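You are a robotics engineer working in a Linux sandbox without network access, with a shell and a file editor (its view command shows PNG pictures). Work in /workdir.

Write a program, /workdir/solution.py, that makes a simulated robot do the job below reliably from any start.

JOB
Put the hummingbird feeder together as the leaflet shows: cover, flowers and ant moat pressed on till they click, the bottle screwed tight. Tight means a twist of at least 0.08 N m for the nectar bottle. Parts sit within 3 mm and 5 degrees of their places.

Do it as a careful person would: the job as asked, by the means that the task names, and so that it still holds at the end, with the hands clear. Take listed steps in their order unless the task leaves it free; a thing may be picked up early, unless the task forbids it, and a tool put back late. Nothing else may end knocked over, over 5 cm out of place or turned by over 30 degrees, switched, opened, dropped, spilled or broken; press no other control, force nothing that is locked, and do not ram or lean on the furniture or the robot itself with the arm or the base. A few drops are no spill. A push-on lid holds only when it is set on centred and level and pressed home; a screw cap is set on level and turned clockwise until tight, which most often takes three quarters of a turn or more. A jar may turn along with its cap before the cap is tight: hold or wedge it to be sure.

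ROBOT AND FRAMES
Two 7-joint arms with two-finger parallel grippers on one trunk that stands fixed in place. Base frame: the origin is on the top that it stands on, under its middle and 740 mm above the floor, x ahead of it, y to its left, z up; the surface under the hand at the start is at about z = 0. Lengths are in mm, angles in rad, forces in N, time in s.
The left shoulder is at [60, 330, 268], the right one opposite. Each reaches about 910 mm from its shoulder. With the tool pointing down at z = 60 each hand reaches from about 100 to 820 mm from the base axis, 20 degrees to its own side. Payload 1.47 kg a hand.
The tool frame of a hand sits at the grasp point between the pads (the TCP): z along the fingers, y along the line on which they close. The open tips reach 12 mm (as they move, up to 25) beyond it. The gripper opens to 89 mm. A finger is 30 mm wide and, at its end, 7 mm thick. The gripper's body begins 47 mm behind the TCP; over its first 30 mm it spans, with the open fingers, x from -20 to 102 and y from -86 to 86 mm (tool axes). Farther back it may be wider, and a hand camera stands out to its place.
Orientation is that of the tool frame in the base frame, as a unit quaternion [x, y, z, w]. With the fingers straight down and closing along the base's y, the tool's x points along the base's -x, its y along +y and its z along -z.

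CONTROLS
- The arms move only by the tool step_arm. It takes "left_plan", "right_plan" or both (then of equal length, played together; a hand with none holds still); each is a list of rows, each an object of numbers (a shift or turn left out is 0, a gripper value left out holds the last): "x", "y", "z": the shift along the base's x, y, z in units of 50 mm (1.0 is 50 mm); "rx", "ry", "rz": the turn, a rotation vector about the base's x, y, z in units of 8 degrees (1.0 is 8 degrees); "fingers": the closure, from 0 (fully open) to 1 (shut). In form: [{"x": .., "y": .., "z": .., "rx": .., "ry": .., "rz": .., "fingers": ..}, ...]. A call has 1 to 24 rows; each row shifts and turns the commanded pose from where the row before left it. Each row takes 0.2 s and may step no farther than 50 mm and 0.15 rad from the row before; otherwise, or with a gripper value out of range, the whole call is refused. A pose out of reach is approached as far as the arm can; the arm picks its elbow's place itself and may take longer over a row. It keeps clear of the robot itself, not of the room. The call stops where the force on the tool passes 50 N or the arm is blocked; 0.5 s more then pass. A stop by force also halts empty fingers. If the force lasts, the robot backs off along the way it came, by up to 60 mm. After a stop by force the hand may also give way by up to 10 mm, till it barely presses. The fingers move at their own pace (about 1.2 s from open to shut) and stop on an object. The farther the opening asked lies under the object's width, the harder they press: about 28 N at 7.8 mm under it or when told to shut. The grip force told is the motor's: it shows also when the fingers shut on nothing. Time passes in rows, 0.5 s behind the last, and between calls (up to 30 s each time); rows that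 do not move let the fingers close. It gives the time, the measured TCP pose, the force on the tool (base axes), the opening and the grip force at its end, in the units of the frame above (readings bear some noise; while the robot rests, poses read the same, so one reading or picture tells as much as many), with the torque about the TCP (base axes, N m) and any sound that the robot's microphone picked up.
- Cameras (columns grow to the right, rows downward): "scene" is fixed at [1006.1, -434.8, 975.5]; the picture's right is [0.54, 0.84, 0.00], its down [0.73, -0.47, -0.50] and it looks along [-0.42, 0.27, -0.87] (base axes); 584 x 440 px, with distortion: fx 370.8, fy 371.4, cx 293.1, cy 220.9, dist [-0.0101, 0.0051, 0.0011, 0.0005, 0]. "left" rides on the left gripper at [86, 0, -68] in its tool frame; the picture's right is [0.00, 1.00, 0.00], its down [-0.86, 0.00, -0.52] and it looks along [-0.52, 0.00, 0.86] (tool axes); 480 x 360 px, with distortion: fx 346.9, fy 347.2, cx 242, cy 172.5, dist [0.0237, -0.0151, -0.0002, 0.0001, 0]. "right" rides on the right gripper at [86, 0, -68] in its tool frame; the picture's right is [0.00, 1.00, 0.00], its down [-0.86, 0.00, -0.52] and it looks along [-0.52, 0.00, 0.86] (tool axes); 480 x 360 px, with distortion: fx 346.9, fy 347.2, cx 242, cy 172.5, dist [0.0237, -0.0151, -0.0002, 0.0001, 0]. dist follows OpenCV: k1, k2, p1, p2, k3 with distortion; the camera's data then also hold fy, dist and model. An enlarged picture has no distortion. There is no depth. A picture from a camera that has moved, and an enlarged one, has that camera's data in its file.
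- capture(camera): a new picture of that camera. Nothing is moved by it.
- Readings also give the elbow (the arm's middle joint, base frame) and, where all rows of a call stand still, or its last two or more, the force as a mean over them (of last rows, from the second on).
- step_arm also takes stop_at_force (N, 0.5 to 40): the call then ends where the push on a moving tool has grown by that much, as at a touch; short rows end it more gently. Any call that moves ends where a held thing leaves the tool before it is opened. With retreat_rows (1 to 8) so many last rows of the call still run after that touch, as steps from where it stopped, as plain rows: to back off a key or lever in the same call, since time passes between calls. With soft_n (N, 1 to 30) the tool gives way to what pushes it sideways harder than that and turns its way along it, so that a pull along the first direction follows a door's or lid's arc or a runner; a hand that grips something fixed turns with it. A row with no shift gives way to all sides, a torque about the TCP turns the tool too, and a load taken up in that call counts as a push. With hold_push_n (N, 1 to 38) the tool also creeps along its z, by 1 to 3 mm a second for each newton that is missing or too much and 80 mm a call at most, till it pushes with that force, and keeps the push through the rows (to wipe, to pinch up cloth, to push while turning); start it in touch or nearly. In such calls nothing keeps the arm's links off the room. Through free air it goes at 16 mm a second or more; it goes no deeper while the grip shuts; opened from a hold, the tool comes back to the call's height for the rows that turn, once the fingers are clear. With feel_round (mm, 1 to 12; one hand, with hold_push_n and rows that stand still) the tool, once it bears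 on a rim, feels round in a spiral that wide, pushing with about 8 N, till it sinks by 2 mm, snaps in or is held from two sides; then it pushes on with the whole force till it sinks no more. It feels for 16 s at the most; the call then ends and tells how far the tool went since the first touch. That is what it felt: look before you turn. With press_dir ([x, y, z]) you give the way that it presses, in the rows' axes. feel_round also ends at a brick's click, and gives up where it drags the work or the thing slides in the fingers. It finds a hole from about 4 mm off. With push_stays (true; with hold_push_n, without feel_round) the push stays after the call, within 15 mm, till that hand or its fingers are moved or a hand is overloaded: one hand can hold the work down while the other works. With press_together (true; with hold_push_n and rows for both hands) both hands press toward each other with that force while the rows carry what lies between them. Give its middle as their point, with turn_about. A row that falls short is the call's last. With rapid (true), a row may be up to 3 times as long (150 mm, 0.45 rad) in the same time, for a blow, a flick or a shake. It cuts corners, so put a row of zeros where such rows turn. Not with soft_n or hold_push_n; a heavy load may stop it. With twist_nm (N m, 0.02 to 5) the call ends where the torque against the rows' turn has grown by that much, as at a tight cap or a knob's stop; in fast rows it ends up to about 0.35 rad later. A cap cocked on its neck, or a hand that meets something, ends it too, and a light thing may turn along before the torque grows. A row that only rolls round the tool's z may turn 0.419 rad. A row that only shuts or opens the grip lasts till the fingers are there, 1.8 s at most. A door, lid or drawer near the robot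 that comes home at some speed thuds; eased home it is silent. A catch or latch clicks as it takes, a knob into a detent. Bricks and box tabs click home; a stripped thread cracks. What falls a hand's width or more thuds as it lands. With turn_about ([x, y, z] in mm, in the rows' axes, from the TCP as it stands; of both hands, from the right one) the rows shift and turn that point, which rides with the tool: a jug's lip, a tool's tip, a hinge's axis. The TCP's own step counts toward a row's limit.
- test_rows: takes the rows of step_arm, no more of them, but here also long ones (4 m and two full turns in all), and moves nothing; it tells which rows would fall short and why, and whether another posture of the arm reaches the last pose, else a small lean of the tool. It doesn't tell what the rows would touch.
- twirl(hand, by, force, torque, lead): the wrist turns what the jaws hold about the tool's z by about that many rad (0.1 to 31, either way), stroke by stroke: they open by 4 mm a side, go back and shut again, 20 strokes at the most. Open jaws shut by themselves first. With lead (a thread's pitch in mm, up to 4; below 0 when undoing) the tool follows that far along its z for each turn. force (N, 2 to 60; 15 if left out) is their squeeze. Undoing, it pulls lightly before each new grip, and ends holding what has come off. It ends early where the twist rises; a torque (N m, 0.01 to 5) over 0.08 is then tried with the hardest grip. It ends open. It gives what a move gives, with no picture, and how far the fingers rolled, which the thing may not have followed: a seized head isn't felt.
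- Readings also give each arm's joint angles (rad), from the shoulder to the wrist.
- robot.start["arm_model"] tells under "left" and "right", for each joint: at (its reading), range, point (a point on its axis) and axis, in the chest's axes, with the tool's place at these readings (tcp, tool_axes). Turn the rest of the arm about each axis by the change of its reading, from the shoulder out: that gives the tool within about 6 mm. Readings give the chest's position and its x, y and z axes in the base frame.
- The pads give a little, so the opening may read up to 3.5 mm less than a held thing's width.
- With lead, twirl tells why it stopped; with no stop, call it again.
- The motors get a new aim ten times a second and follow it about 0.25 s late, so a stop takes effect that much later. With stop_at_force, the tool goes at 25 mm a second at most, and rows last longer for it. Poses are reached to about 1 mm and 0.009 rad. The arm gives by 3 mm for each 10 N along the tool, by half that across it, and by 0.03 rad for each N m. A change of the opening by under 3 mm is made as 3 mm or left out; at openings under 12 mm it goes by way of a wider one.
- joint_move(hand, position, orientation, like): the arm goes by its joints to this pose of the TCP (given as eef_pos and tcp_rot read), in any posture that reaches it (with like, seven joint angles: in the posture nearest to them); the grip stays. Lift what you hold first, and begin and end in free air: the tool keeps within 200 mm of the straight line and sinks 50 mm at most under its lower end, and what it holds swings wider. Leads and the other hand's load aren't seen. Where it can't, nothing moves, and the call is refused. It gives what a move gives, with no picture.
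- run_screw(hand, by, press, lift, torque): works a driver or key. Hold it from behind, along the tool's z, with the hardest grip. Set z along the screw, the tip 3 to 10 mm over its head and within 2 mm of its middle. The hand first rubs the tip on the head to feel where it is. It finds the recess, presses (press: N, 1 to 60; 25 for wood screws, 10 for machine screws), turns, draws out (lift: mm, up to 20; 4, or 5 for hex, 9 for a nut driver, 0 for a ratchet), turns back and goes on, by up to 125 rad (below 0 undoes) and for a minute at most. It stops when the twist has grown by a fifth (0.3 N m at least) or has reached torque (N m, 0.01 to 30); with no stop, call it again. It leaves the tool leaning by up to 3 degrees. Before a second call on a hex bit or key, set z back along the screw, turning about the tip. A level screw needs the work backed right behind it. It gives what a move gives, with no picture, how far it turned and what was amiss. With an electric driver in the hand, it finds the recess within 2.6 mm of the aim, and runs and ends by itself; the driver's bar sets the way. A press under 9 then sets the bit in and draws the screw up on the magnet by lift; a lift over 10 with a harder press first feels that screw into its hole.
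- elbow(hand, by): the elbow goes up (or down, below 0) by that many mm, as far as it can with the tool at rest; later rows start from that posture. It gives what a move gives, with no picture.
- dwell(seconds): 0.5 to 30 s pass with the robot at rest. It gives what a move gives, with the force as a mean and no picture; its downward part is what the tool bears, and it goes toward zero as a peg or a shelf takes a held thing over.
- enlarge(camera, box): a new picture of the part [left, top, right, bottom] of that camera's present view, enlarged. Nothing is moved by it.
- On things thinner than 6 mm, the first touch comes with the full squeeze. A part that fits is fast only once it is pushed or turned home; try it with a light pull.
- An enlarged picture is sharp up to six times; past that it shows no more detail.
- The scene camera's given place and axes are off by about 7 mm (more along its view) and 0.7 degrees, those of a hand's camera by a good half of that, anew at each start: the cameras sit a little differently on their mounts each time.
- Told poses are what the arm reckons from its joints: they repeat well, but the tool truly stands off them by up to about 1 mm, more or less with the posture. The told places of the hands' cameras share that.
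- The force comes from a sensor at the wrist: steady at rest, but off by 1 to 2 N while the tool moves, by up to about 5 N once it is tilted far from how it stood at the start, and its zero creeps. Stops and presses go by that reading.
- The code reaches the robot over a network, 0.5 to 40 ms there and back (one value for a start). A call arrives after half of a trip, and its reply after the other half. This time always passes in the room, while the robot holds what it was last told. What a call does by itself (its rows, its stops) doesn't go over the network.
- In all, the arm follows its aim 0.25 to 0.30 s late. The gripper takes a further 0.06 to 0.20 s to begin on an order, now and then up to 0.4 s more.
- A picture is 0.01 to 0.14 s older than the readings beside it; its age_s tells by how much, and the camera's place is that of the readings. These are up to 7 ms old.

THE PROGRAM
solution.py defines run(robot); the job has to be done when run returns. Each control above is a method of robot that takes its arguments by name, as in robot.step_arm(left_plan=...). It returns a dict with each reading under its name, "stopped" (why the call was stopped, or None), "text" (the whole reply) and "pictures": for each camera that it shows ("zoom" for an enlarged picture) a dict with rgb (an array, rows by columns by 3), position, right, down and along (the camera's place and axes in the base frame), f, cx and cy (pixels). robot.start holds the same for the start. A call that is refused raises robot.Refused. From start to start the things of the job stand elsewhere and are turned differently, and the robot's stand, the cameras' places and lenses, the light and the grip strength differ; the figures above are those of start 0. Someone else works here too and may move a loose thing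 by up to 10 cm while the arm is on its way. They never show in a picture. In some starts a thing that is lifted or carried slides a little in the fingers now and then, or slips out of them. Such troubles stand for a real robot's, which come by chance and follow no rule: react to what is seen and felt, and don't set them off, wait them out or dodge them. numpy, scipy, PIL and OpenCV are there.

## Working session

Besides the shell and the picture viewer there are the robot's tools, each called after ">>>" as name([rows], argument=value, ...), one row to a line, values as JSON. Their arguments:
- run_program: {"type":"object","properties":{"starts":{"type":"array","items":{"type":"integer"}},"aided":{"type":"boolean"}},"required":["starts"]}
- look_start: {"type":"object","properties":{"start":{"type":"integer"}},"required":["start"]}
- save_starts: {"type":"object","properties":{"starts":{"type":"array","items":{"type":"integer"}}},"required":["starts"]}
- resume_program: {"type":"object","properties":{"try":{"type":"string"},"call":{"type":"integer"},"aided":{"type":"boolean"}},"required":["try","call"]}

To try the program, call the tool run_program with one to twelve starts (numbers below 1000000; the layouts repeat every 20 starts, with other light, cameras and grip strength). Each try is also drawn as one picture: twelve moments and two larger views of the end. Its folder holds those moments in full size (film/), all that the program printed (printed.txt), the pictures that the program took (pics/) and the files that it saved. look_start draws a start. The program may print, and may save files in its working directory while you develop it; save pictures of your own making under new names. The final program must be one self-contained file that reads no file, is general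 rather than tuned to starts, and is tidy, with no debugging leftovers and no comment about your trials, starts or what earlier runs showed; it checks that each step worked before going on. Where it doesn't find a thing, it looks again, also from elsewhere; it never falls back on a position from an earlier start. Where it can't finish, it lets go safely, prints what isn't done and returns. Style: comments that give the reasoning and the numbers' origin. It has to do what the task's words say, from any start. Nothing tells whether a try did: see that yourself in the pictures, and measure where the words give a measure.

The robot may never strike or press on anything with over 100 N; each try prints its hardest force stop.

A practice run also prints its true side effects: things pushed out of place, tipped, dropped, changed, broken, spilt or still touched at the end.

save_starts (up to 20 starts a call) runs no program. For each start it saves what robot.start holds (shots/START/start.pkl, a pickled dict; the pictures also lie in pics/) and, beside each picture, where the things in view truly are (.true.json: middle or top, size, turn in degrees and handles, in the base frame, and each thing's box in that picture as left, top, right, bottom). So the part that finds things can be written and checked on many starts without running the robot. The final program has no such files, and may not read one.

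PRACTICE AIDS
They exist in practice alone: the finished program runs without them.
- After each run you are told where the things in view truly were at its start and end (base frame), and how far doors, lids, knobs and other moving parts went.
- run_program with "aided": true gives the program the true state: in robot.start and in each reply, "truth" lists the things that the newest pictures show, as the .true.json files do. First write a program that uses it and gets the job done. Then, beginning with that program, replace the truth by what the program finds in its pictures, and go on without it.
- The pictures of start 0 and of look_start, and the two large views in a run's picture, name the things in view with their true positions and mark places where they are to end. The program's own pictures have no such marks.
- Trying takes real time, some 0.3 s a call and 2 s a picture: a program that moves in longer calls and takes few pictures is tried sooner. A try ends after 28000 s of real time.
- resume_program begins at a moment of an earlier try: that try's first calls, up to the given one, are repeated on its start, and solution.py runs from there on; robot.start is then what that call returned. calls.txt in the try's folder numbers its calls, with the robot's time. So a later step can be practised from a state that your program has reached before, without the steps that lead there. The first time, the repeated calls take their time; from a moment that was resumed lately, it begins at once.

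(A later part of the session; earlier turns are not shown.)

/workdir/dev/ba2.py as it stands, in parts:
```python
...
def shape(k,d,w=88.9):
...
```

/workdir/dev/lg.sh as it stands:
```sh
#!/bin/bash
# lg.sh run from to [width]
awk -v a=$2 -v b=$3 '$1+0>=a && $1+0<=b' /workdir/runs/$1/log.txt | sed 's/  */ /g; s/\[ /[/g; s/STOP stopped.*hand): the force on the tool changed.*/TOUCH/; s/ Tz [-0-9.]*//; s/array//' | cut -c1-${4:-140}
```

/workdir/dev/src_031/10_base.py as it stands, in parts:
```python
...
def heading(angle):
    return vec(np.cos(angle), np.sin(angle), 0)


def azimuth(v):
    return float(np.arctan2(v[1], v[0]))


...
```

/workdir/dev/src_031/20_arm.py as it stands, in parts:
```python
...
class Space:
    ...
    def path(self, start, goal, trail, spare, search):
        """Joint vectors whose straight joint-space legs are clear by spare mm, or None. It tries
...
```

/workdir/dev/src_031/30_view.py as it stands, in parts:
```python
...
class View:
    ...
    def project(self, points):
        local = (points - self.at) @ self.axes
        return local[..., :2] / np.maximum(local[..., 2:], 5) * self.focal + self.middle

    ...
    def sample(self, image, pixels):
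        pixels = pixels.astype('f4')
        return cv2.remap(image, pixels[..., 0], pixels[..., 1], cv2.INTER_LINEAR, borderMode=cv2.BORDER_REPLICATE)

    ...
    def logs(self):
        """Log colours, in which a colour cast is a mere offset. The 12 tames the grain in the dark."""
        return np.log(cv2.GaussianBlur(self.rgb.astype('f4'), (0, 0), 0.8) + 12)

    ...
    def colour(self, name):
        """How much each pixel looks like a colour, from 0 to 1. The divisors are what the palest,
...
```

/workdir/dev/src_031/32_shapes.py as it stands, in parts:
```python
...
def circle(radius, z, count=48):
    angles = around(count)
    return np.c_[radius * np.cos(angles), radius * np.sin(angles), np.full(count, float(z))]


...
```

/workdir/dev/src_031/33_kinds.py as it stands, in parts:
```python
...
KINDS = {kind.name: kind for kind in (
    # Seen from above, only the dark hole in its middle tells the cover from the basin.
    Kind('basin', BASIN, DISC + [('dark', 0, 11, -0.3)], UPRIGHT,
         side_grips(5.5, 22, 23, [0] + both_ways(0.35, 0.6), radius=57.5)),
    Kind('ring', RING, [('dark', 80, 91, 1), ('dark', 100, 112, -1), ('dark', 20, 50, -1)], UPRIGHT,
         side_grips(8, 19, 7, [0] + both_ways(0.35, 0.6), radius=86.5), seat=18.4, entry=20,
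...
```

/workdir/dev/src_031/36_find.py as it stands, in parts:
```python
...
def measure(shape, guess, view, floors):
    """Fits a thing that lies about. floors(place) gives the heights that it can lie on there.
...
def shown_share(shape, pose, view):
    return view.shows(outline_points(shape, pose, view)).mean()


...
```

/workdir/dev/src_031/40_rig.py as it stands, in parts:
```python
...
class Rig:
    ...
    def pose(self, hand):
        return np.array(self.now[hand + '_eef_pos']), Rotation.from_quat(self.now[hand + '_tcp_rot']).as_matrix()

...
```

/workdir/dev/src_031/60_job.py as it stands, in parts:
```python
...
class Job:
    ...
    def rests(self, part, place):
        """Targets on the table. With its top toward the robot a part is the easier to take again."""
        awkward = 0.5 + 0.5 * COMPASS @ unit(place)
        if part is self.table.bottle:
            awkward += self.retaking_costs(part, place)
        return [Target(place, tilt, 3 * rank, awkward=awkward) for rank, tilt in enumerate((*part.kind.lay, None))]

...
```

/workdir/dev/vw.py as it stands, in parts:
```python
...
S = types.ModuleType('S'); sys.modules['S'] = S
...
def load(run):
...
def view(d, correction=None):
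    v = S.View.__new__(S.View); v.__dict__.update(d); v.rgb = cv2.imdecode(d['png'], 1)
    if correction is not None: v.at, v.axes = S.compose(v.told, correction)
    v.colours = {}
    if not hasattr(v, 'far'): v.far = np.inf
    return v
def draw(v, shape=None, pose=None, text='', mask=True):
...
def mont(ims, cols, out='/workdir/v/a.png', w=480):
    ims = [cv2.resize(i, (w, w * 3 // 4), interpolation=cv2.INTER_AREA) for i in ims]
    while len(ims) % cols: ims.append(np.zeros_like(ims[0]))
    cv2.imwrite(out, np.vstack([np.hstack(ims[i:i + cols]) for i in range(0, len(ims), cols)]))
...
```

View /workdir/v/a.png

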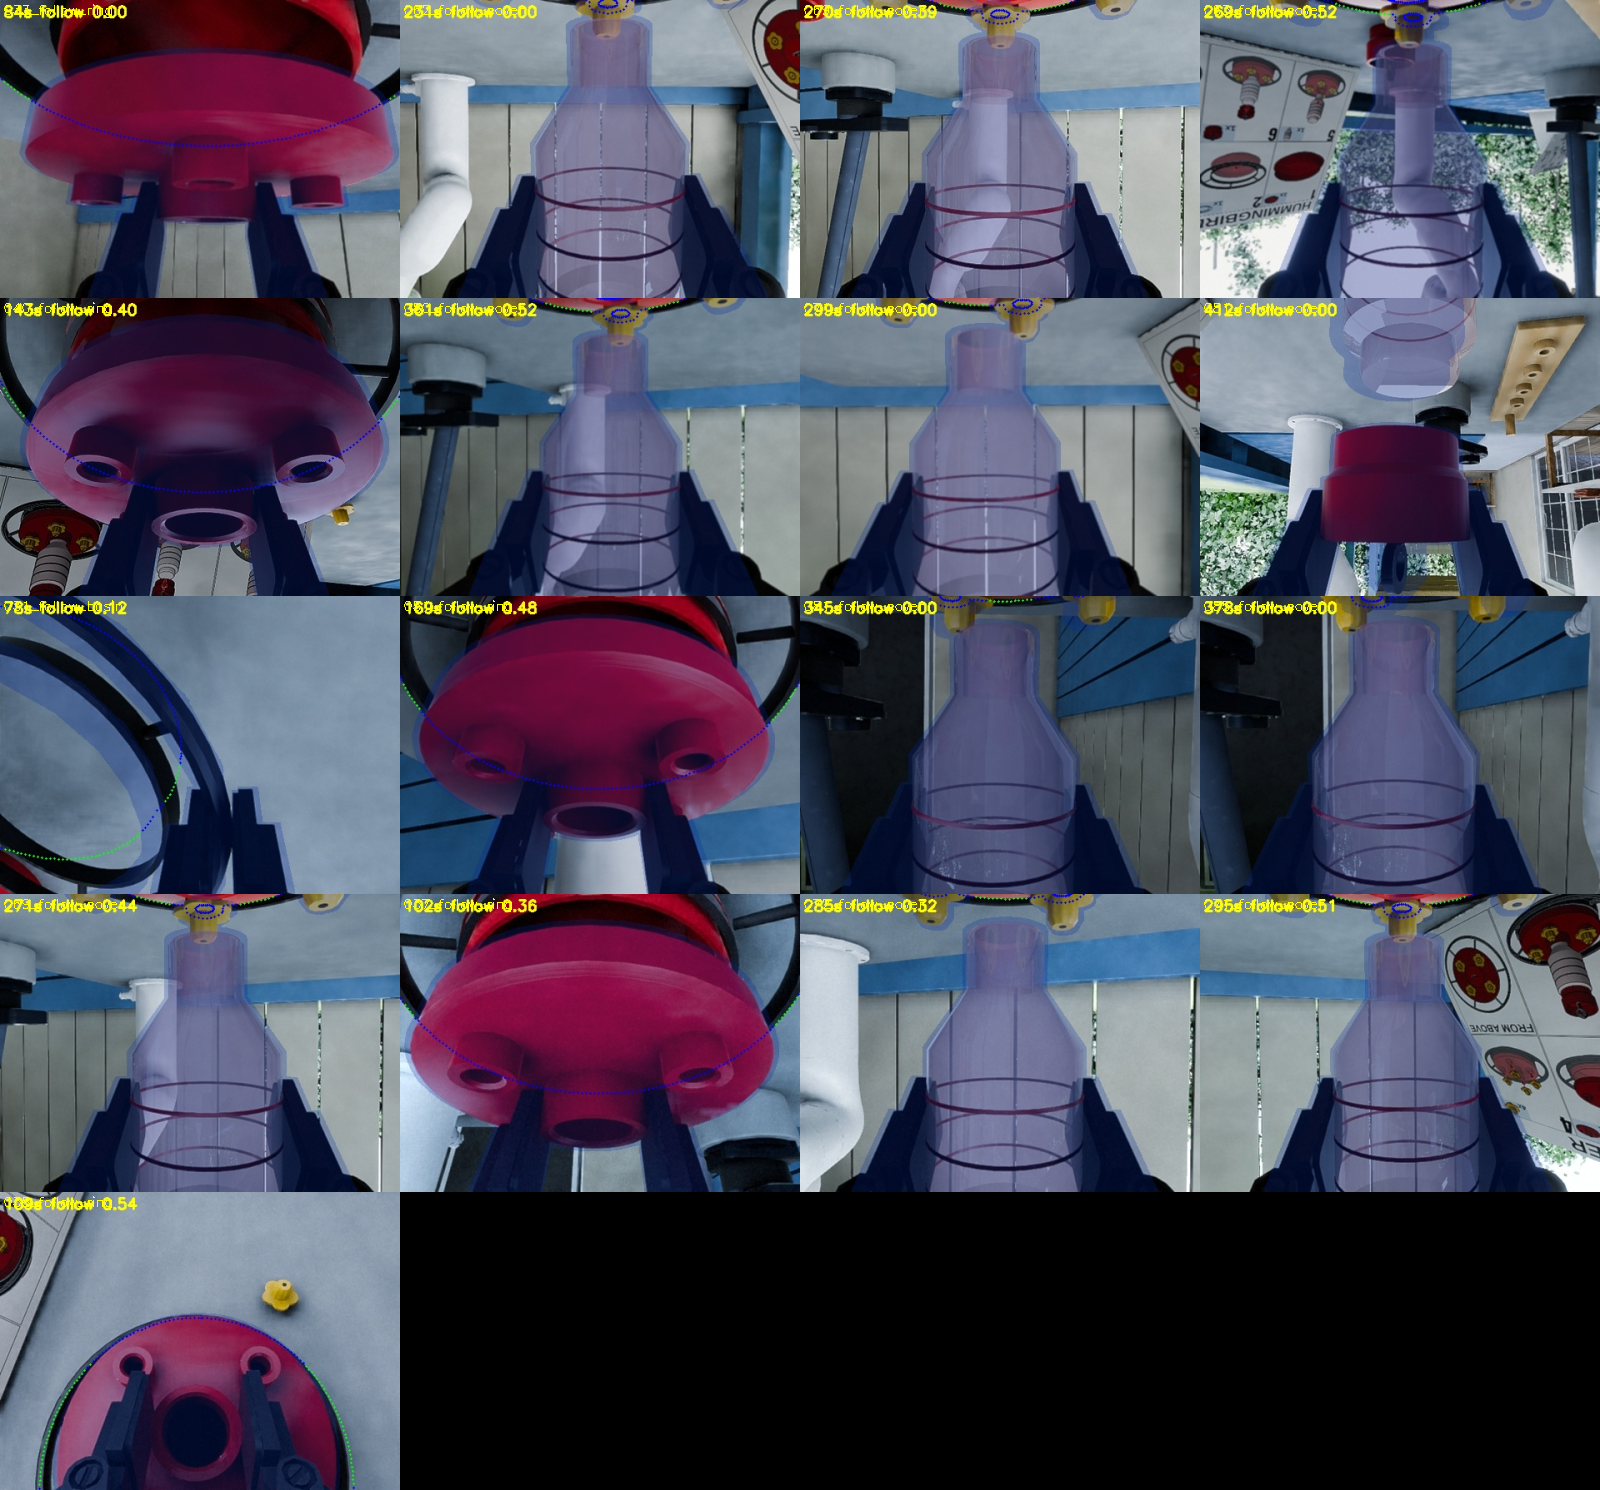

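```bash
cd /workdir && PYTHONPATH=dev:$PYTHONPATH python3 - <<'EOF'
from vw import *
V,F=load('031_start59')
for i in range(61,74):
    d=V[i]; print(i,round(d['t'],1),[ (t['name'][:8],np.round(t['centre'],1).tolist()) for t in d['truth'] if 'bottle' in t['name'] or 'board' in t['name']])
print(V[63]['truth'][0].keys())
mont([draw(view(V[i]),text=f"v{i} {V[i]['t']:.0f}s",mask=False) for i in (62,63,66,67,69,70)],3,w=420)
EOF
```

```text
61 243.5 [('nectar b', [204.0, 616.0, 39.0]), ('drying b', [240.0, 498.0, 28.0])]
62 243.5 [('nectar b', [204.0, 616.0, 39.0]), ('drying b', [240.0, 498.0, 28.0])]
63 243.5 [('nectar b', [204.0, 616.0, 39.0]), ('drying b', [240.0, 498.0, 28.0])]
64 248.8 [('nectar b', [204.0, 616.0, 39.0]), ('drying b', [240.0, 498.0, 28.0])]
65 250.3 [('nectar b', [204.0, 616.0, 39.0]), ('drying b', [240.0, 498.0, 28.0])]
66 250.3 [('nectar b', [204.0, 616.0, 39.0]), ('drying b', [240.0, 498.0, 28.0])]
67 256.4 [('nectar b', [204.0, 616.0, 39.0]), ('drying b', [240.0, 498.0, 28.0])]
68 264.3 [('nectar b', [206.0, 616.0, 39.0]), ('drying b', [240.0, 498.0, 28.0])]
69 264.3 [('nectar b', [206.0, 616.0, 39.0]), ('drying b', [240.0, 498.0, 28.0])]
70 276.2 [('nectar b', [206.0, 616.0, 39.0]), ('drying b', [240.0, 498.0, 28.0])]
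71 282.2 [('nectar b', [-49.0, 530.0, 27.0]), ('drying b', [241.0, 498.0, 28.0])]
72 293.1 [('nectar b', [-784.0, 226.0, -713.0]), ('drying b', [241.0, 498.0, 28.0])]
73 293.1 [('nectar b', [-784.0, 226.0, -713.0]), ('drying b', [241.0, 498.0, 28.0])]
dict_keys(['name', 'centre', 'size', 'yaw', 'tilt', 'foot_top_z'])
```

View /workdir/v/a.png

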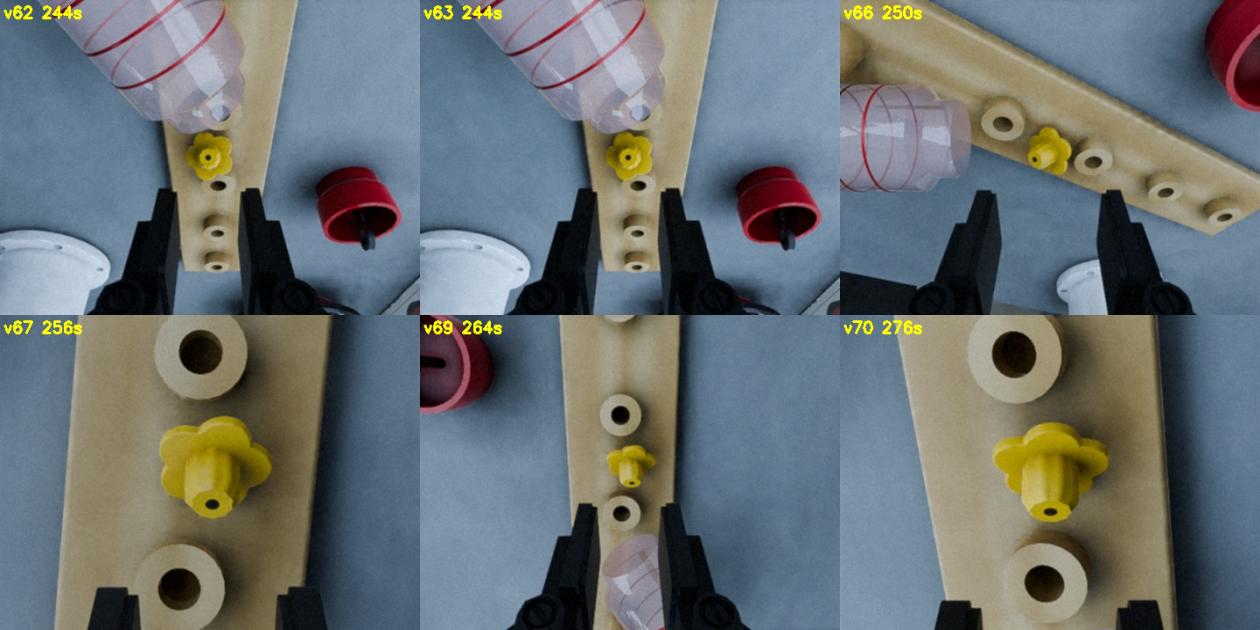

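```bash
cd /workdir && python3 - <<'EOF'
import pickle, numpy as np
L=pickle.load(open('dev/layouts.pkl','rb'))
for i in range(20):
    b=[t for t in L[i] if 'bottle' in t[0]][0]; bd=[t for t in L[i] if 'board' in t[0]][0]
    a=np.array([np.cos(bd[3]),np.sin(bd[3])]); n=np.array([-a[1],a[0]]); loc=lambda c:(np.round((np.array(c[:2])-bd[1][:2])@a),np.round((np.array(c[:2])-bd[1][:2])@n))
    fl=[t for t in L[i] if 'flower' in t[0]]
    print(i,'bottle z',b[1][2],'tilt',b[4],'in board',tuple(map(int,loc(b[1]))),'| flowers (dist to bottle, z):',[(int(np.hypot(*(np.array(t[1][:2])-b[1][:2]))),t[1][2]) for t in fl if np.hypot(*(np.array(t[1][:2])-b[1][:2]))<110 or t[1][2]>20])
EOF
dev/lg.sh 031_start54 262 306 165
```

```text
0 bottle z 29 tilt 78 in board (-110, -79) | flowers (dist to bottle, z): [(69, np.int64(13))]
1 bottle z 27 tilt 90 in board (50, -81) | flowers (dist to bottle, z): [(218, np.int64(25)), (91, np.int64(25))]
2 bottle z 27 tilt 90 in board (108, 146) | flowers (dist to bottle, z): [(90, np.int64(13)), (218, np.int64(25)), (71, np.int64(13))]
3 bottle z 27 tilt 90 in board (18, 126) | flowers (dist to bottle, z): [(153, np.int64(24))]
4 bottle z 27 tilt 90 in board (-247, -211) | flowers (dist to bottle, z): []
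5 bottle z 27 tilt 90 in board (71, 194) | flowers (dist to bottle, z): [(223, np.int64(25)), (105, np.int64(13))]
6 bottle z 27 tilt 90 in board (-48, -95) | flowers (dist to bottle, z): [(66, np.int64(25))]
7 bottle z 27 tilt 90 in board (-198, -122) | flowers (dist to bottle, z): [(235, np.int64(25))]
262.4 #239 feel<lower<insert l [323.4 212. 96.9] tilt 28 F [-0.3 -0.3 0.3] w 14.0 q7 -0.85 TOUCH
263.2 #240 line<lower<insert l [323.5 212.8 105.5] tilt 28 F [-0.1 -0.6 -0.6] w 14.0 q7 -0.87 
264.2 dwell [-0.2, -0.5, -0.5] [0.3, 0.0, 0.0]
265.0 #242 line<lower<insert l [322.7 212.4 122. ] tilt 28 F [-0.1 -0.6 -0.7] w 14.0 q7 -0.91 
265.0 HAND flower v73 d [0.1 -0.1 0.2] [0. -1.1 -0.4] share 0.84 err [1. 1.8 0.1] tilt 1 
265.0 SEE follow cover v74 [282.8 197.9 44.9] tilt 0.0 low 29.9 share 0.90 err [0.8 0.9 -0.1] tilt 0 
266.3 dwell [-0.2, -0.6, -0.6] [0.1, 0.0, 0.1]
267.4 #246 feel<lower<insert l [324.1 214. 109.2] tilt 28 F [0. -0.6 -0.2] w 14.0 q7 -0.87 
268.2 #247 feel<lower<insert l [324. 214.5 102.3] tilt 27 F [0.1 -0.5 -0.6] w 14.0 q7 -0.87 
269.7 #248 feel<lower<insert l [324.6 214.5 87.9] tilt 28 F [-0.2 -0.5 0.4] w 14.0 q7 -0.83 TOUCH
270.5 #249 line<shift<press l [325.4 214.6 88. ] tilt 28 F [-1.8 -0.1 7.6] w 14.0 q7 -0.83 
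271.3 #250 line<shift<press l [326.4 215.5 87.8] tilt 28 F [-2.1 0. 14.6] w 14.0 q7 -0.82 
272.0 #251 line<shift<press l [326.8 215.8 87.7] tilt 28 F [-1.8 0.6 18.8] w 14.0 q7 -0.82 
272.8 #252 line<shift<press l [327. 216.4 86.2] tilt 27 F [-1.9 0.9 23.7] w 14.0 q7 -0.81 
273.6 #253 line<shift<press l [327. 217. 84.1] tilt 27 F [-1.1 -0.9 26.2] w 14.0 q7 -0.80 
274.3 #254 line<shift<press l [328.3 217.2 84. ] tilt 27 F [-1.5 -0.1 31.9] w 14.0 q7 -0.80 
275.1 #255 line<shift<press l [329.5 217.9 83.8] tilt 27 F [-1. 1. 38.4] w 14.0 q7 -0.80 
275.9 #256 line<shift<press l [331.8 219.5 83.1] tilt 27 F [0.3 2.2 43.3] w 13.7 q7 -0.79 
276.6 #257 line<shift<press l [332. 219.7 83.6] tilt 27 F [-0.1 -0.4 0.2] w 13.7 q7 -0.81 
277.8 #258 fingers<release<click_in l [332. 219.7 83.6] tilt 27 F [0.1 -0.7 -0.2] w 25.6 q7 -0.81 
278.8 #259 line<release<click_in l [341.5 242.8 131.9] tilt 27 F [0. -0.4 -0.5] w 25.6 q7 -0.87 
279.9 #260 fingers<come_above<tamp l [341.5 242.8 131.8] tilt 27 F [0.1 -0.4 -0.5] w 0.0 q7 -0.87 
281.3 #261 joint_move<leg<reach l [323.1 212.3 130.7] tilt 0 F [0. -0.3 -0.6] w 0.0 q7 -0.95 
281.3 SEE follow cover v75 [287.9 198.2 44.8] tilt 0.0 low 29.8 share 0.94 err [0.9 0.2 -0.2] tilt 0 
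282.2 #263 line<come_above<tamp l [328.4 212.6 120.1] tilt 0 F [-0.1 -0.4 -0.6] w 0.0 q7 -0.94 
283.2 dwell [-0.1, -0.5, -0.7] [0.2, 0.2, 0.1]
285.3 #265 feel<tamp<click_in l [328.6 212.3 92. ] tilt 0 F [-0.2 -0.5 0.3] w 0.0 q7 -0.95 TOUCH
286.1 #266 line<shift<press l [329.7 211.7 91.6] tilt 0 F [-0.1 -0.6 4.2] w 0.0 q7 -0.96 
286.9 #267 line<shift<press l [330.4 211.4 91.3] tilt 1 F [0.4 -0.3 8.3] w 0.0 q7 -0.95 
287.6 #268 line<shift<press l [332.7 210.1 90.7] tilt 1 F [1.6 -1.2 13. ] w 0.0 q7 -0.96 
288.4 #269 line<shift<press l [335.4 209.3 89.8] tilt 1 F [2.7 -1.8 16.8] w 0.0 q7 -0.96 
289.2 #270 line<shift<press l [338.6 207.8 88.7] tilt 2 F [3.7 -1.5 19.4] w 0.0 q7 -0.96 
290.3 #271 line<shift<press l [334.4 209.7 78.8] tilt 0 F [1. -1.7 3.1] w 4.0 q7 -0.95 STOP stopped in row 1 (left hand): the force on the tool passed its limit at 5
290.3 PRINT the flowers: the left arm was stopped: stopped in row 1 (left hand): the force on the tool passed its limit at 50 N (the readings are from after the stop
293.6 #272 feel<recover<persist l [332.3 210.5 147.6] tilt 1 F [0.2 -0.2 -0.5] w 5.9 q7 -0.95 stops so far: 1, the hardest at 50 N
294.6 #273 fingers<come_above<tamp l [332.3 210.6 147.4] tilt 0 F [0.1 -0.4 -0.7] w 0.0 q7 -0.95 stops so far: 1, the hardest at 50 N
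295.5 #274 joint_move<leg<reach l [327.7 212.4 130.1] tilt 0 F [-0.1 -0.3 -0.6] w 0.0 q7 -0.94 stops so far: 1, the hardest at 50 N
295.5 SEE follow cover v76 [285.9 204. 45. ] tilt 0.0 low 30.0 share 0.24 err [6.9 -4. 0. ] tilt 0 LOW
297.4 #276 joint_move<leg<reach l [328. 175. 187.6] tilt 1 F [0.2 -0.2 -1. ] w 0.0 q7 0.01 stops so far: 1, the hardest at 50 N
297.4 SEE identify ring v77 [279.1 208. 27.3] tilt 0.0 low 18.2 share 0.99 err [1.1 -0. -0.7] tilt 0 
297.4 SEE identify cover v78 [279.7 207.3 45. ] tilt 0.0 low 29.9 share 0.79 err [0.7 -0.7 -0. ] tilt 0 
297.4 PRINT the flowers: the feeder was not where it had been
298.7 #279 fingers<come_above<tamp l [328. 175.3 187.1] tilt 1 F [0.1 -0.3 -0.8] w 0.0 q7 0.01 stops so far: 1, the hardest at 50 N
299.7 #280 joint_move<leg<reach l [320.1 221.7 130. ] tilt 0 F [0.1 -0.5 -0.7] w 0.0 q7 0.14 stops so far: 1, the hardest at 50 N
299.7 SEE follow cover v79 [279.7 207.9 44.9] tilt 0.0 low 29.9 share 0.94 err [0.7 -0.1 -0.1] tilt 0 
300.6 #282 line<come_above<tamp l [320.2 222.3 121. ] tilt 0 F [0.1 -0.5 -0.7] w 0.0 q7 0.13 stops so far: 1, the hardest at 50 N
301.6 dwell [0.2, -0.6, -0.7] [0.1, 0.1, 0.2]
303.4 #284 feel<tamp<click_in l [320.2 222.4 90.3] tilt 0 F [0. -0.5 -0.5] w 0.0 q7 0.14 stops so far: 1, the hardest at 50 N
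304.3 #285 line<shift<tamp l [319.7 222.3 125.4] tilt 0 F [0.1 -0.2 -0.9] w 0.0 q7 0.14 stops so far: 1, the hardest at 50 N
304.3 PRINT the flowers: the flower does not clickTraceback (most recent call last):
  File "<stdin>", line 4, in <module>
IndexError: list index out of range
```

```bash
cd /workdir && dev/lg.sh 031_start54 236 262 150 | grep -v joint_move; PYTHONPATH=dev:$PYTHONPATH python3 - <<'EOF'
from vw import *
V,F=load('031_start54')
for i in range(70,82):
    d=V[i]; c=[t for t in d['truth'] if 'cover' in t['name']]
    print(i,round(d['t'],1),[(t['centre'],t['yaw'],t['tilt']) for t in c],[(t['centre'],t['tilt']) for t in d['truth'] if 'flower' in t['name'] and np.hypot(t['centre'][0]-322,t['centre'][1]-212)<40])
ims=[]
for i in (71,72,73,74,75,76,78,79):
    f=[x for x in F if x['id']==i and not x['name'].startswith('guess')][0]
    sh=S.FLOWER if 'flower' in f['name'] else S.COVER
    ims.append(draw(view(V[i]),sh,f['pose'],text=f"v{i} {V[i]['t']:.0f}s",mask=False))
mont(ims,4,w=400)
EOF
```

```text
237.1 #219 feel<put_down<move l [411.4 101. 30.8] tilt 37 F [0.2 -0.5 -0.5] w 28.4 q7 -0.59 
238.3 #220 fingers<release<put_down l [411.4 101. 30.7] tilt 37 F [0.1 -0.5 -0.3] w 41.6 q7 -0.59 
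239.2 #221 line<release<put_down l [434.1 124.9 75.2] tilt 37 F [0.1 -0.7 -0.2] w 41.6 q7 -0.63 
243.4 SEE identify flower v68 [400.2 89.6 12.5] tilt 43.2 low -0.4 share 0.80 err [-0.8 -0.4 0.5] tilt 42 
243.4 PLAN flower ('left', 'grip 3', ([321.6, 206.3, 45. ]), 0.0, True) cpu 0.2
245.6 #225 fingers<pick<bring l [397. 84.7 102.4] tilt 1 F [-0.2 -0.4 -0.7] w 25.6 q7 1.50 
249.8 SEE confirm flower v69 [401.6 89.7 12.5] tilt 42.4 low -0.1 share 0.89 err [0.6 -0.3 0.5] tilt 42 
251.1 #228 line<pick<bring l [380. 72. 80.4] tilt 14 F [-0.6 -0.3 -0.6] w 25.6 q7 -1.80 
253.4 #229 feel<pick<bring l [386.7 79. 36.9] tilt 14 F [-0.4 -0.2 -0.5] w 25.2 q7 -1.88 
254.8 #230 fingers<pick<bring l [386.7 79.1 36.9] tilt 14 F [-0.2 -0.2 -0.4] w 14.0 q7 -1.88 
255.8 #231 line<lift<pick l [386.6 78.7 92.1] tilt 14 F [-0.5 -0.4 -0.6] w 14.0 q7 -1.73 
255.8 HAND flower v70 d [-0.5 -0.1 1.2] [0. -1. -0.5] share 0.88 err [-0.3 -0.4 -0.8] tilt 41 
258.0 HAND flower v71 d [0.3 -0.1 0.4] [0. -0.9 -0.4] share 0.79 err [0.7 0.7 0.2] tilt 1 
258.0 SEE follow cover v72 [281.4 196.9 44.9] tilt 0.0 low 29.9 share 0.89 err [0.4 0.9 -0.1] tilt 0 
259.3 dwell [0.0, -0.7, -0.7] [0.4, 0.2, 0.0]
260.4 #237 feel<lower<insert l [322.9 212.8 108.9] tilt 27 F [0.1 -0.6 -0.3] w 14.0 q7 -0.88 
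261.3 #238 feel<lower<insert l [322.5 212.2 102.5] tilt 28 F [0. -0.4 -0.7] w 14.0 q7 -0.87 
70 255.8 [([281.0, 196.0, 45.0], -133.0, 0)] []
71 258.0 [([281.0, 196.0, 45.0], -133.0, 0)] [([322.0, 207.0, 92.0], 1)]
72 258.0 [([281.0, 196.0, 45.0], -133.0, 0)] [([322.0, 207.0, 92.0], 1)]
73 265.0 [([282.0, 197.0, 45.0], -133.0, 0)] [([321.0, 209.0, 91.0], 1)]
74 265.0 [([282.0, 197.0, 45.0], -133.0, 0)] [([321.0, 209.0, 91.0], 1)]
75 281.3 [([287.0, 198.0, 45.0], -135.0, 0)] [([333.0, 220.0, 56.0], 41)]
76 295.5 [([279.0, 208.0, 45.0], -122.0, 0)] [([342.0, 245.0, 42.0], 120)]
77 297.4 [([279.0, 208.0, 45.0], -122.0, 0)] [([342.0, 245.0, 42.0], 120)]
78 297.4 [([279.0, 208.0, 45.0], -122.0, 0)] [([342.0, 245.0, 42.0], 120)]
79 299.7 [([279.0, 208.0, 45.0], -122.0, 0)] [([342.0, 245.0, 42.0], 120)]
80 306.9 [([279.0, 208.0, 45.0], -122.0, 0)] [([342.0, 245.0, 42.0], 120)]
81 312.4 [([279.0, 208.0, 45.0], -122.0, 0)] [([342.0, 245.0, 42.0], 120)]
```

View /workdir/v/a.png

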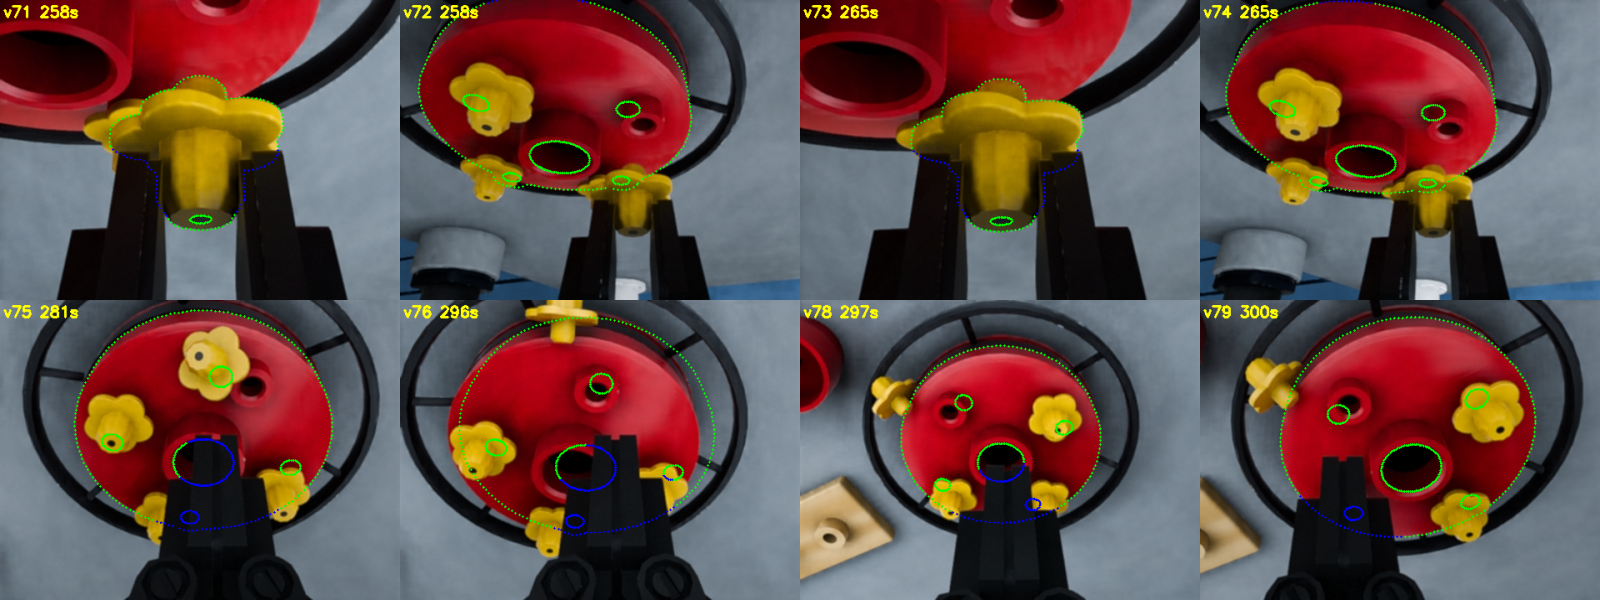

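```bash
cd /workdir && cat > dev/yaw1.py <<'EOF'
from vw import *
import sys
for run in sys.argv[1:]:
    V,F=load(run); out=[]
    for f in F:
        if f['name'].endswith('_cover') and not f['name'].startswith(('guess','hand')):
            d=V[f['id']]; c=[t for t in d['truth'] if 'cover' in t['name']]
            if not c or c[0]['centre'][2]<40: continue
            e=(np.degrees(S.azimuth(f['pose'][1][:,0]))-c[0]['yaw']-45+45)%90-45
            out.append(f"v{f['id']}{f['name'][0]}:{e:.0f}"+(f"({c[0]['yaw']:.0f})" if len(sys.argv)==2 else ''))
    print(run,*out)
EOF
export PYTHONPATH=dev:$PYTHONPATH; python3 dev/yaw1.py 031_start54; python3 dev/yaw1.py $(cd runs; ls -d 03[01]_start*) | cut -c1-200; dev/lg.sh 031_start54 160 236 150 | grep -v "joint_move<leg<leg\|REFUSED\|dwell"| grep -v " fingers<\| line<"
```

```text
031_start54 v44f:-0(-134) v49f:1(-135) v57f:0(-134) v61i:13(-133) v72f:16(-133) v74f:18(-133) v75f:19(-135) v76f:6(-122) v78i:-14(-122) v79f:9(-122) v88i:0(-115) v94f:0(-115) v100f:1(-115) v102i:-14(-115) v104f:1(-115) v109f:-1(-112)
030_start28 v75f:0 v80f:-0 v85f:1 v90f:0 v148f:-4 v149f:-5 v154f:10
030_start32 v44f:1 v52f:0 v61f:-0 v66f:-0 v71f:-0 v72i:-14 v74f:-14 v81f:-12 v82i:3 v84i:18 v86i:3 v105i:-16 v106i:23 v107i:14 v108i:14 v113f:-11
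030_start40
030_start41 v43f:0 v49f:-0 v50i:-0 v75f:-0 v80f:0 v89f:-1 v90f:-1 v95f:9 v98f:9 v101f:8 v104f:8 v107f:7 v109f:5
030_start42 v59f:-0 v64f:-1 v71f:-0 v76f:0 v81f:-3 v82i:13 v85f:13 v86i:15 v88f:14 v96f:12
030_start43 v43f:-0 v48f:0 v54f:0 v60f:0 v66f:2 v67f:1 v72f:11
030_start44 v44f:0 v49f:0 v55f:-0 v61f:-0 v69f:0 v70i:-12 v72f:-14 v77f:-4 v79f:-3
030_start45 v44f:0 v50f:1 v56f:1 v61f:1 v66f:-2 v67f:-1 v72f:3
030_start48 v41f:-0 v47f:-0 v52f:-0 v61f:0 v76f:1 v77f:-0 v84f:9
030_start49 v50f:-1 v56f:0 v61f:-0 v67f:0 v72f:-0 v73i:13 v75f:14 v80f:20
030_start52 v47f:-0 v52f:0 v61f:0 v66f:0 v71f:-1 v72i:-5 v74f:-7 v79f:7
030_start56 v47f:0 v55f:-0 v60f:-0 v66f:0 v72f:3 v73f:2 v78f:4 v80f:5
031_start40 v43f:0 v54f:-0 v57i:-0 v83f:0 v88f:-0 v97f:-1 v98f:0 v103f:21 v106f:22 v109f:22 v112f:21
031_start42 v48f:0 v55f:-0 v57f:0 v62f:-0 v65i:0 v81f:0 v86f:-1 v88i:13 v90f:-0 v95f:15
031_start46 v47f:0 v53f:-0 v58f:-0 v65f:0 v74f:2 v76f:-3 v78f:-2 v80f:-2 v82f:-3 v84f:1 v85f:-1 v90f:15
031_start47 v45f:0 v51f:-0 v56f:-0 v61f:-0 v67f:3 v68f:-1 v73f:6
031_start50 v40f:0 v45f:0 v50f:1 v55f:0 v64f:2 v65f:-0 v70f:7
031_start51 v43i:-0 v44c:-1 v50f:0 v55f:0 v61f:0 v66f:0 v71f:1 v77f:2 v78f:1 v83f:3
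031_start53 v42f:-1 v47f:-0 v53f:-0 v62f:0 v71f:0 v73i:7 v75f:-3 v80f:21 v83f:21 v86f:21 v89f:22 v92f:21 v95f:21
031_start54 v44f:-0 v49f:1 v57f:0 v61i:13 v72f:16 v74f:18 v75f:19 v76f:6 v78i:-14 v79f:9 v88i:0 v94f:0 v100f:1 v102i:-14 v104f:1 v109f:-1
031_start55 v46f:0 v51f:-0 v56f:0 v64f:0 v70f:-1 v71f:-1 v76f:5
031_start57 v42f:0 v47f:-0 v52f:-0 v58f:-0 v67f:-0 v69i:13 v71f:-1 v76f:5
031_start58 v39f:0 v44f:0 v50f:0 v55f:0 v65f:0 v66f:-0 v71f:13 v73f:12
031_start59 v48f:-0 v55f:0 v60f:-0 v73f:-0 v75f:0
162.7 #155 joint_move<leg<reach l [423.4 146.5 101.4] tilt 1 F [0.1 -0.3 -0.7] w 24.5 q7 0.05 
162.7 SEE identify flower v50 [416.3 147.1 12.1] tilt 0.0 low -0.2 share 0.99 err [0.3 0.1 -0.9] tilt 0 
162.7 PLAN flower ('left', 'grip 1', ([281. , 154.8, 45. ]), 0.0, True) cpu 0.2
165.7 #158 joint_move<leg<reach l [428.8 140. 94.7] tilt 14 F [0.1 0. -0.6] w 24.5 q7 0.03 
165.7 SEE confirm flower v51 [416.8 146.8 12.1] tilt 0.0 low -0.2 share 1.00 err [0.8 -0.2 -0.9] tilt 0 
168.9 #161 feel<pick<bring l [417.6 145.5 40.8] tilt 14 F [0.1 -0.2 -0.3] w 24.5 q7 0.02 
171.3 HAND flower v52 d [-1.1 -0. 0.4] [0. -0. -0.6] share 0.87 err [0.1 -0.1 -0.3] tilt 0 
172.7 #165 joint_move<leg<reach l [394.3 139.3 104.3] tilt 14 F [-0.8 -2.4 0.2] w 0.0 q7 0.12 STOP stopped (left hand): the held thing left the tool; 
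172.7 PRINT the flowers: the left arm was stopped: stopped (left hand): the held thing left the tool; the commanded pose is now the measured one
178.1 #168 joint_move<leg<reach l [215.1 603.2 161.9] tilt 13 F [-0.1 -0.4 -0.6] w 24.8 q7 2.05 
178.1 SEE identify flower v53 [163.8 690.9 12.2] tilt 0.0 low -0.1 share 0.99 err [0.8 -1.1 -0.8] tilt 0 
178.1 PLAN flower ('left', 'grip 1', ([281. , 154.8, 45. ]), 0.0, True) cpu 0.1
181.1 #171 joint_move<leg<reach l [170. 677.3 94.1] tilt 14 F [-0.1 -0.1 -0.9] w 24.8 q7 1.99 
181.1 SEE confirm flower v54 [163.2 691.7 12.1] tilt 0.0 low -0.2 share 1.00 err [0.2 -0.3 -0.9] tilt 0 
184.4 #174 feel<pick<bring l [164.2 691.7 40.9] tilt 14 F [0. -0.2 -0.6] w 24.8 q7 1.84 
186.6 HAND flower v55 d [-0.9 -0.1 0.6] [-0. -0.3 0.5] share 0.87 err [0.1 0. -1.2] tilt 1 
188.8 #178 joint_move<leg<reach l [376.3 434.9 145.8] tilt 11 F [-0.3 -0.2 -0.7] w 14.0 q7 1.38 
190.7 #179 joint_move<leg<reach l [280.3 152.8 120.7] tilt 14 F [-0.2 -0.3 -0.7] w 14.0 q7 0.64 
190.7 HAND flower v56 d [-0.1 0. -0.1] [-0. -0.2 0.4] share 0.71 err [0.7 -1. -0.4] tilt 1 
190.7 SEE follow cover v57 [280.3 196.6 44.9] tilt 0.0 low 29.8 share 0.99 err [0.3 -1.4 -0.1] tilt 0 
193.1 #183 feel<lower<insert l [281. 153.5 107.6] tilt 14 F [-0.1 -0.2 -0.6] w 14.0 q7 0.64 
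193.9 #184 feel<lower<insert l [281.3 153.1 99.3] tilt 14 F [0.1 -0.1 -0.5] w 14.0 q7 0.63 
195.4 #185 feel<lower<insert l [281.6 153.1 87.2] tilt 14 F [-0.3 0.2 0.8] w 14.0 q7 0.61 TOUCH
201.5 #191 joint_move<leg<reach l [389.7 135.6 101.4] tilt 1 F [0.1 -0.3 -0.8] w 24.8 q7 1.60 
201.5 SEE identify flower v58 [405.7 194.3 12.3] tilt 180.0 low -0.0 share 0.30 err [-6.3 -3.7 1.3] tilt 124 LOW
203.8 #193 joint_move<leg<reach l [257.3 156.6 187.4] tilt 1 F [-0.1 -0.5 -0.8] w 24.8 q7 1.07 
203.8 SEE identify ring v59 [280.7 197.5 27.2] tilt 0.0 low 18.1 share 0.89 err [-0.3 0.5 -0.8] tilt 0 
203.8 SEE identify moat v60 [385.1 293.7 28. ] tilt 0.0 low -0.0 share 0.56 err [-0.9 -1.3 -0. ] tilt 0 
203.8 SEE identify cover v61 [280.2 195.3 44.9] tilt 0.0 low 29.9 share 0.91 err [-0.8 -0.7 -0.1] tilt 0 
205.8 #197 joint_move<leg<reach l [335.6 41.3 277.9] tilt 1 F [-0.1 -0.6 -0.4] w 24.8 q7 1.30 
205.8 SPOT flower [410.6 190.4 12.3] v62
209.8 #199 joint_move<leg<reach l [413.5 195.8 101.2] tilt 1 F [-0.1 -0.4 -0.7] w 24.8 q7 -1.44 
209.8 SEE identify flower v63 [413. 198.9 10.9] tilt 123.7 low -1.0 share 1.00 err [1. 0.9 -0.1] tilt 124 
209.8 PLAN flower None cpu 0.1
209.8 PLAN flower ('left', 'grip 18', ([400., 90., 0.]), 0.9, False) cpu 0.3
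214.9 #202 joint_move<leg<reach l [429.5 158.7 115.4] tilt 36 F [-0.1 0. -0.5] w 40.9 q7 0.41 
215.8 #203 joint_move<leg<reach l [430.1 158.3 75.4] tilt 36 F [0.2 -0.2 -0.7] w 40.9 q7 0.38 
215.8 SEE confirm flower v64 [411.9 199.1 9.3] tilt 125.3 low -2.3 share 0.62 err [-0.1 1.1 -1.7] tilt 124 LOW
215.8 PRINT the flowers: the flower is no longer as it was
217.5 #205 joint_move<leg<reach l [417.4 196.3 99.5] tilt 1 F [0. -0.1 -0.7] w 40.9 q7 0.17 
217.5 SEE identify flower v65 [413.3 198.1 12. ] tilt 123.7 low 0.2 share 0.93 err [1.3 0.1 1. ] tilt 124 
217.5 PLAN flower None cpu 0.1
217.5 PLAN flower ('left', 'grip 19', ([400., 90., 0.]), 0.9, False) cpu 0.3
223.3 #208 joint_move<leg<reach l [428.7 156.6 116.3] tilt 36 F [-0.1 0. -0.3] w 40.9 q7 -2.60 
224.2 #209 joint_move<leg<reach l [428.6 156.8 76. ] tilt 36 F [0.3 0. -0.3] w 40.9 q7 -2.59 
224.2 SEE confirm flower v66 [412.9 198.3 11.7] tilt 123.7 low -0.1 share 0.97 err [0.9 0.3 0.7] tilt 124 
227.5 #212 feel<pick<move l [417.4 187.9 30.9] tilt 36 F [0.2 -0.1 -0.3] w 40.9 q7 -2.57 
229.9 HAND flower v67 d [-0. -0.2 1.4] [0. 0.9 -0.3] share 0.69 err [0.7 -0.1 -1.2] tilt 125 
231.1 #216 joint_move<leg<reach l [417.3 187.8 126.1] tilt 36 F [0. -0.1 -0.4] w 28.8 q7 -2.57 
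234.3 #217 joint_move<leg<reach l [411.4 101.3 105.6] tilt 37 F [0.2 -0.7 -0.3] w 28.8 q7 -0.70 
235.2 #218 joint_move<leg<reach l [411.8 101.1 65.3] tilt 37 F [-0.1 -0.9 -0.4] w 28.8 q7 -0.64 
```

```bash
cd /workdir && export PYTHONPATH=dev:$PYTHONPATH; python3 - <<'EOF'
from vw import *
ims=[]
for run,i in (('031_start54',61),('031_start54',102),('031_start54',88),('031_start42',65)):
    V,F=load(run)
    f=[x for x in F if x['id']==i and x['name'].endswith('_cover')][0]
    v=view(V[i]); v.robot_mask=np.unpackbits(f['mask'])[:v.rgb.shape[0]*v.rgb.shape[1]].reshape(v.rgb.shape[:2])
    ims.append(draw(v,S.COVER,f['pose'],text=f"v{i}"))
    out=[]
    for R in S.KINDS['cover'].rests[0]:
        p,s=S.measure(S.COVER,(f['pose'][0],R),v,lambda p:[30.])
        out.append(f"{np.degrees(S.azimuth(R[:,0])):.0f}->{np.degrees(S.azimuth(p[1][:,0])):.0f}:{s:.2f}/{S.shown_share(S.COVER,p,v):.2f}")
    print(run,i,[t['yaw']+45 for t in V[i]['truth'] if 'cover' in t['name']],*out)
mont(ims,4,w=400)
EOF
```

```text
031_start54 61 [-88.0] 0->1:0.90/0.57 15->15:0.92/0.60 30->27:0.73/0.77 45->47:0.58/0.93 60->59:0.63/0.90 75->80:0.84/0.62
031_start54 102 [-70.0] 0->6:0.92/0.61 15->15:0.93/0.58 30->32:0.92/0.58 45->43:0.76/0.77 60->59:0.61/0.93 75->84:0.70/0.85
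031_start54 88 [-70.0] 0->4:0.88/0.69 15->20:1.00/0.61 30->28:0.96/0.63 45->36:0.78/0.72 60->58:0.67/0.93 75->74:0.65/0.94
031_start42 65 [-134.0] 0->1:0.62/0.89 15->22:0.73/0.83 30->33:0.89/0.68 45->46:0.96/0.65 60->53:0.87/0.66 75->68:0.77/0.73
```

View /workdir/v/a.png

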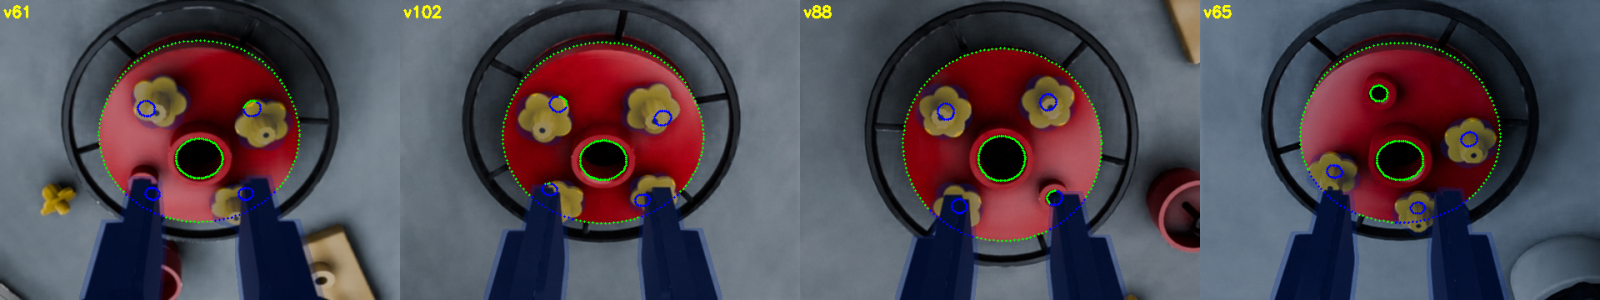

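```bash
cd /workdir && export PYTHONPATH=dev:$PYTHONPATH; cat > dev/yaw2.py <<'EOF'
from vw import *
import os,pickle
P='/workdir/dev/covers.pkl'
if not os.path.exists(P):
    D=[]
    for r in sorted(glob.glob('/workdir/runs/0[23]*_start*/views.pkl')):
        run=r.split('/')[-2]
        if run[:3] not in('026','027','030','031'): continue
        V,F=load(run)
        for f in F:
            if f['name'].endswith('_cover') and not f['name'].startswith(('guess','hand')):
                d=V[f['id']]; c=[t for t in d['truth'] if 'cover' in t['name']]
                if not c or c[0]['centre'][2]<40 or float(f['text'].split()[-1])<=.55: continue
                c=c[0]; taken=[]
                for k in range(4):
                    p=np.array(c['centre'])+42.9*S.heading(np.radians(c['yaw']+45+90*k))
                    taken.append(any('flower' in t['name'] and np.hypot(*(np.array(t['centre'])-p)[:2])<4 and t['centre'][2]<62 for t in d['truth']))
                if not any('bottle' in t['name'] and t['centre'][2]>90 for t in d['truth']): D.append((run,d,f,c,taken))
    pickle.dump(D,open(P,'wb'))
D=pickle.load(open(P,'rb'))
def holes(pose,v):
    centres=pose[0]+S.circle(42.9,23.5,360)
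    rim,inside=(v.project(centres[:,None]+S.circle(r,0,12)) for r in (7.2,2.5))
    light=v.logs.max(-1)
    lit=np.sort(v.sample(light,rim)*(v.sample(v.colour('red'),rim)>0.3),1)[:,1]
    return np.clip(lit-v.sample(light,inside).mean(1),0,None)
if __name__=='__main__':
    true,false,errs=[],[],[]
    for n,(run,d,f,c,taken) in enumerate(D):
        v=view(d); e=holes(f['pose'],v); mask=np.ones(360,bool); best=0
        for k in range(4):
            a=int(c['yaw']+45+90*k); idx=np.arange(a-9,a+10)%360
            if not taken[k]:
                mask[idx]=False; best=max(best,e[idx].max())
                if e[idx].max()>.3: errs.append((e[idx]*np.arange(-9,10)).sum()/e[idx].sum())
        if not all(taken): true.append((round(float(best),2),run,d['id'],f['name'][0],sum(taken),n))
        false.append((round(float(e[mask].max()),2),run,d['id'],n))
    print(len(D),'views; lowest true',sorted(true)[:22]); print('highest false',sorted(false)[-8:]); print('err',np.percentile(np.abs(errs),(50,90,99,100)), np.percentile([t[0] for t in true],(10,50,90)))
EOF
python3 dev/yaw2.py
```

```text
219 views; lowest true [(0.0, '027_start28', 44, 'f', 0, 76), (0.0, '030_start43', 60, 'f', 3, 132), (0.0, '031_start54', 61, 'i', 3, 194), (0.0, '031_start54', 88, 'i', 3, 200), (0.54, '030_start28', 75, 'f', 0, 112), (0.9, '027_start23', 63, 'f', 3, 67), (0.92, '026_start4', 51, 't', 2, 50), (0.92, '030_start42', 76, 'f', 3, 128), (0.94, '031_start57', 52, 'f', 2, 208), (1.0, '031_start47', 51, 'f', 1, 173), (1.06, '026_start14', 56, 't', 3, 27), (1.06, '026_start17', 47, 't', 1, 37), (1.07, '031_start50', 55, 'f', 3, 179), (1.1, '026_start3', 45, 't', 1, 45), (1.1, '026_start5', 55, 't', 3, 55), (1.1, '027_start20', 67, 'f', 3, 63), (1.1, '030_start45', 61, 'f', 3, 140), (1.11, '026_start3',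 55, 't', 3, 47), (1.13, '031_start40', 88, 'f', 3, 161), (1.14, '027_start26', 63, 'f', 3, 71), (1.14, '030_start42', 59, 'f', 0, 125), (1.15, '030_start41', 49, 'f', 1, 121)]
highest false [(0.2, '026_start1', 37, 4), (0.2, '031_start58', 39, 210), (0.23, '027_start39', 59, 110), (0.27, '027_start36', 62, 103), (0.34, '026_start5', 40, 52), (0.36, '031_start42', 65, 166), (0.37, '031_start51', 50, 182), (0.42, '030_start28', 80, 113)]
err [0.63 1.42 3.08 4.12] [1.15 1.89 2.32]
```

```bash
cd /workdir && export PYTHONPATH=dev:$PYTHONPATH; python3 - <<'EOF'
from yaw2 import *
ims=[]
for n in (76,132,112,113,182,166,67,50):
    run,d,f,c,taken=D[n]; v=view(d); e=holes(f['pose'],v)
    im=draw(v,text=f"{run[:3]}_{run[9:]} v{d['id']}",mask=False)
    for u,x in zip(v.project(f['pose'][0]+S.circle(42.9,23.5,360)),e):
        if x>.2: cv2.circle(im,tuple(np.round(u).astype(int).tolist()),1,(0,255,0) if x>.6 else (255,255,0),-1)
    ims.append(im)
mont(ims,4,w=400)
EOF
```

```text
(no output)
```

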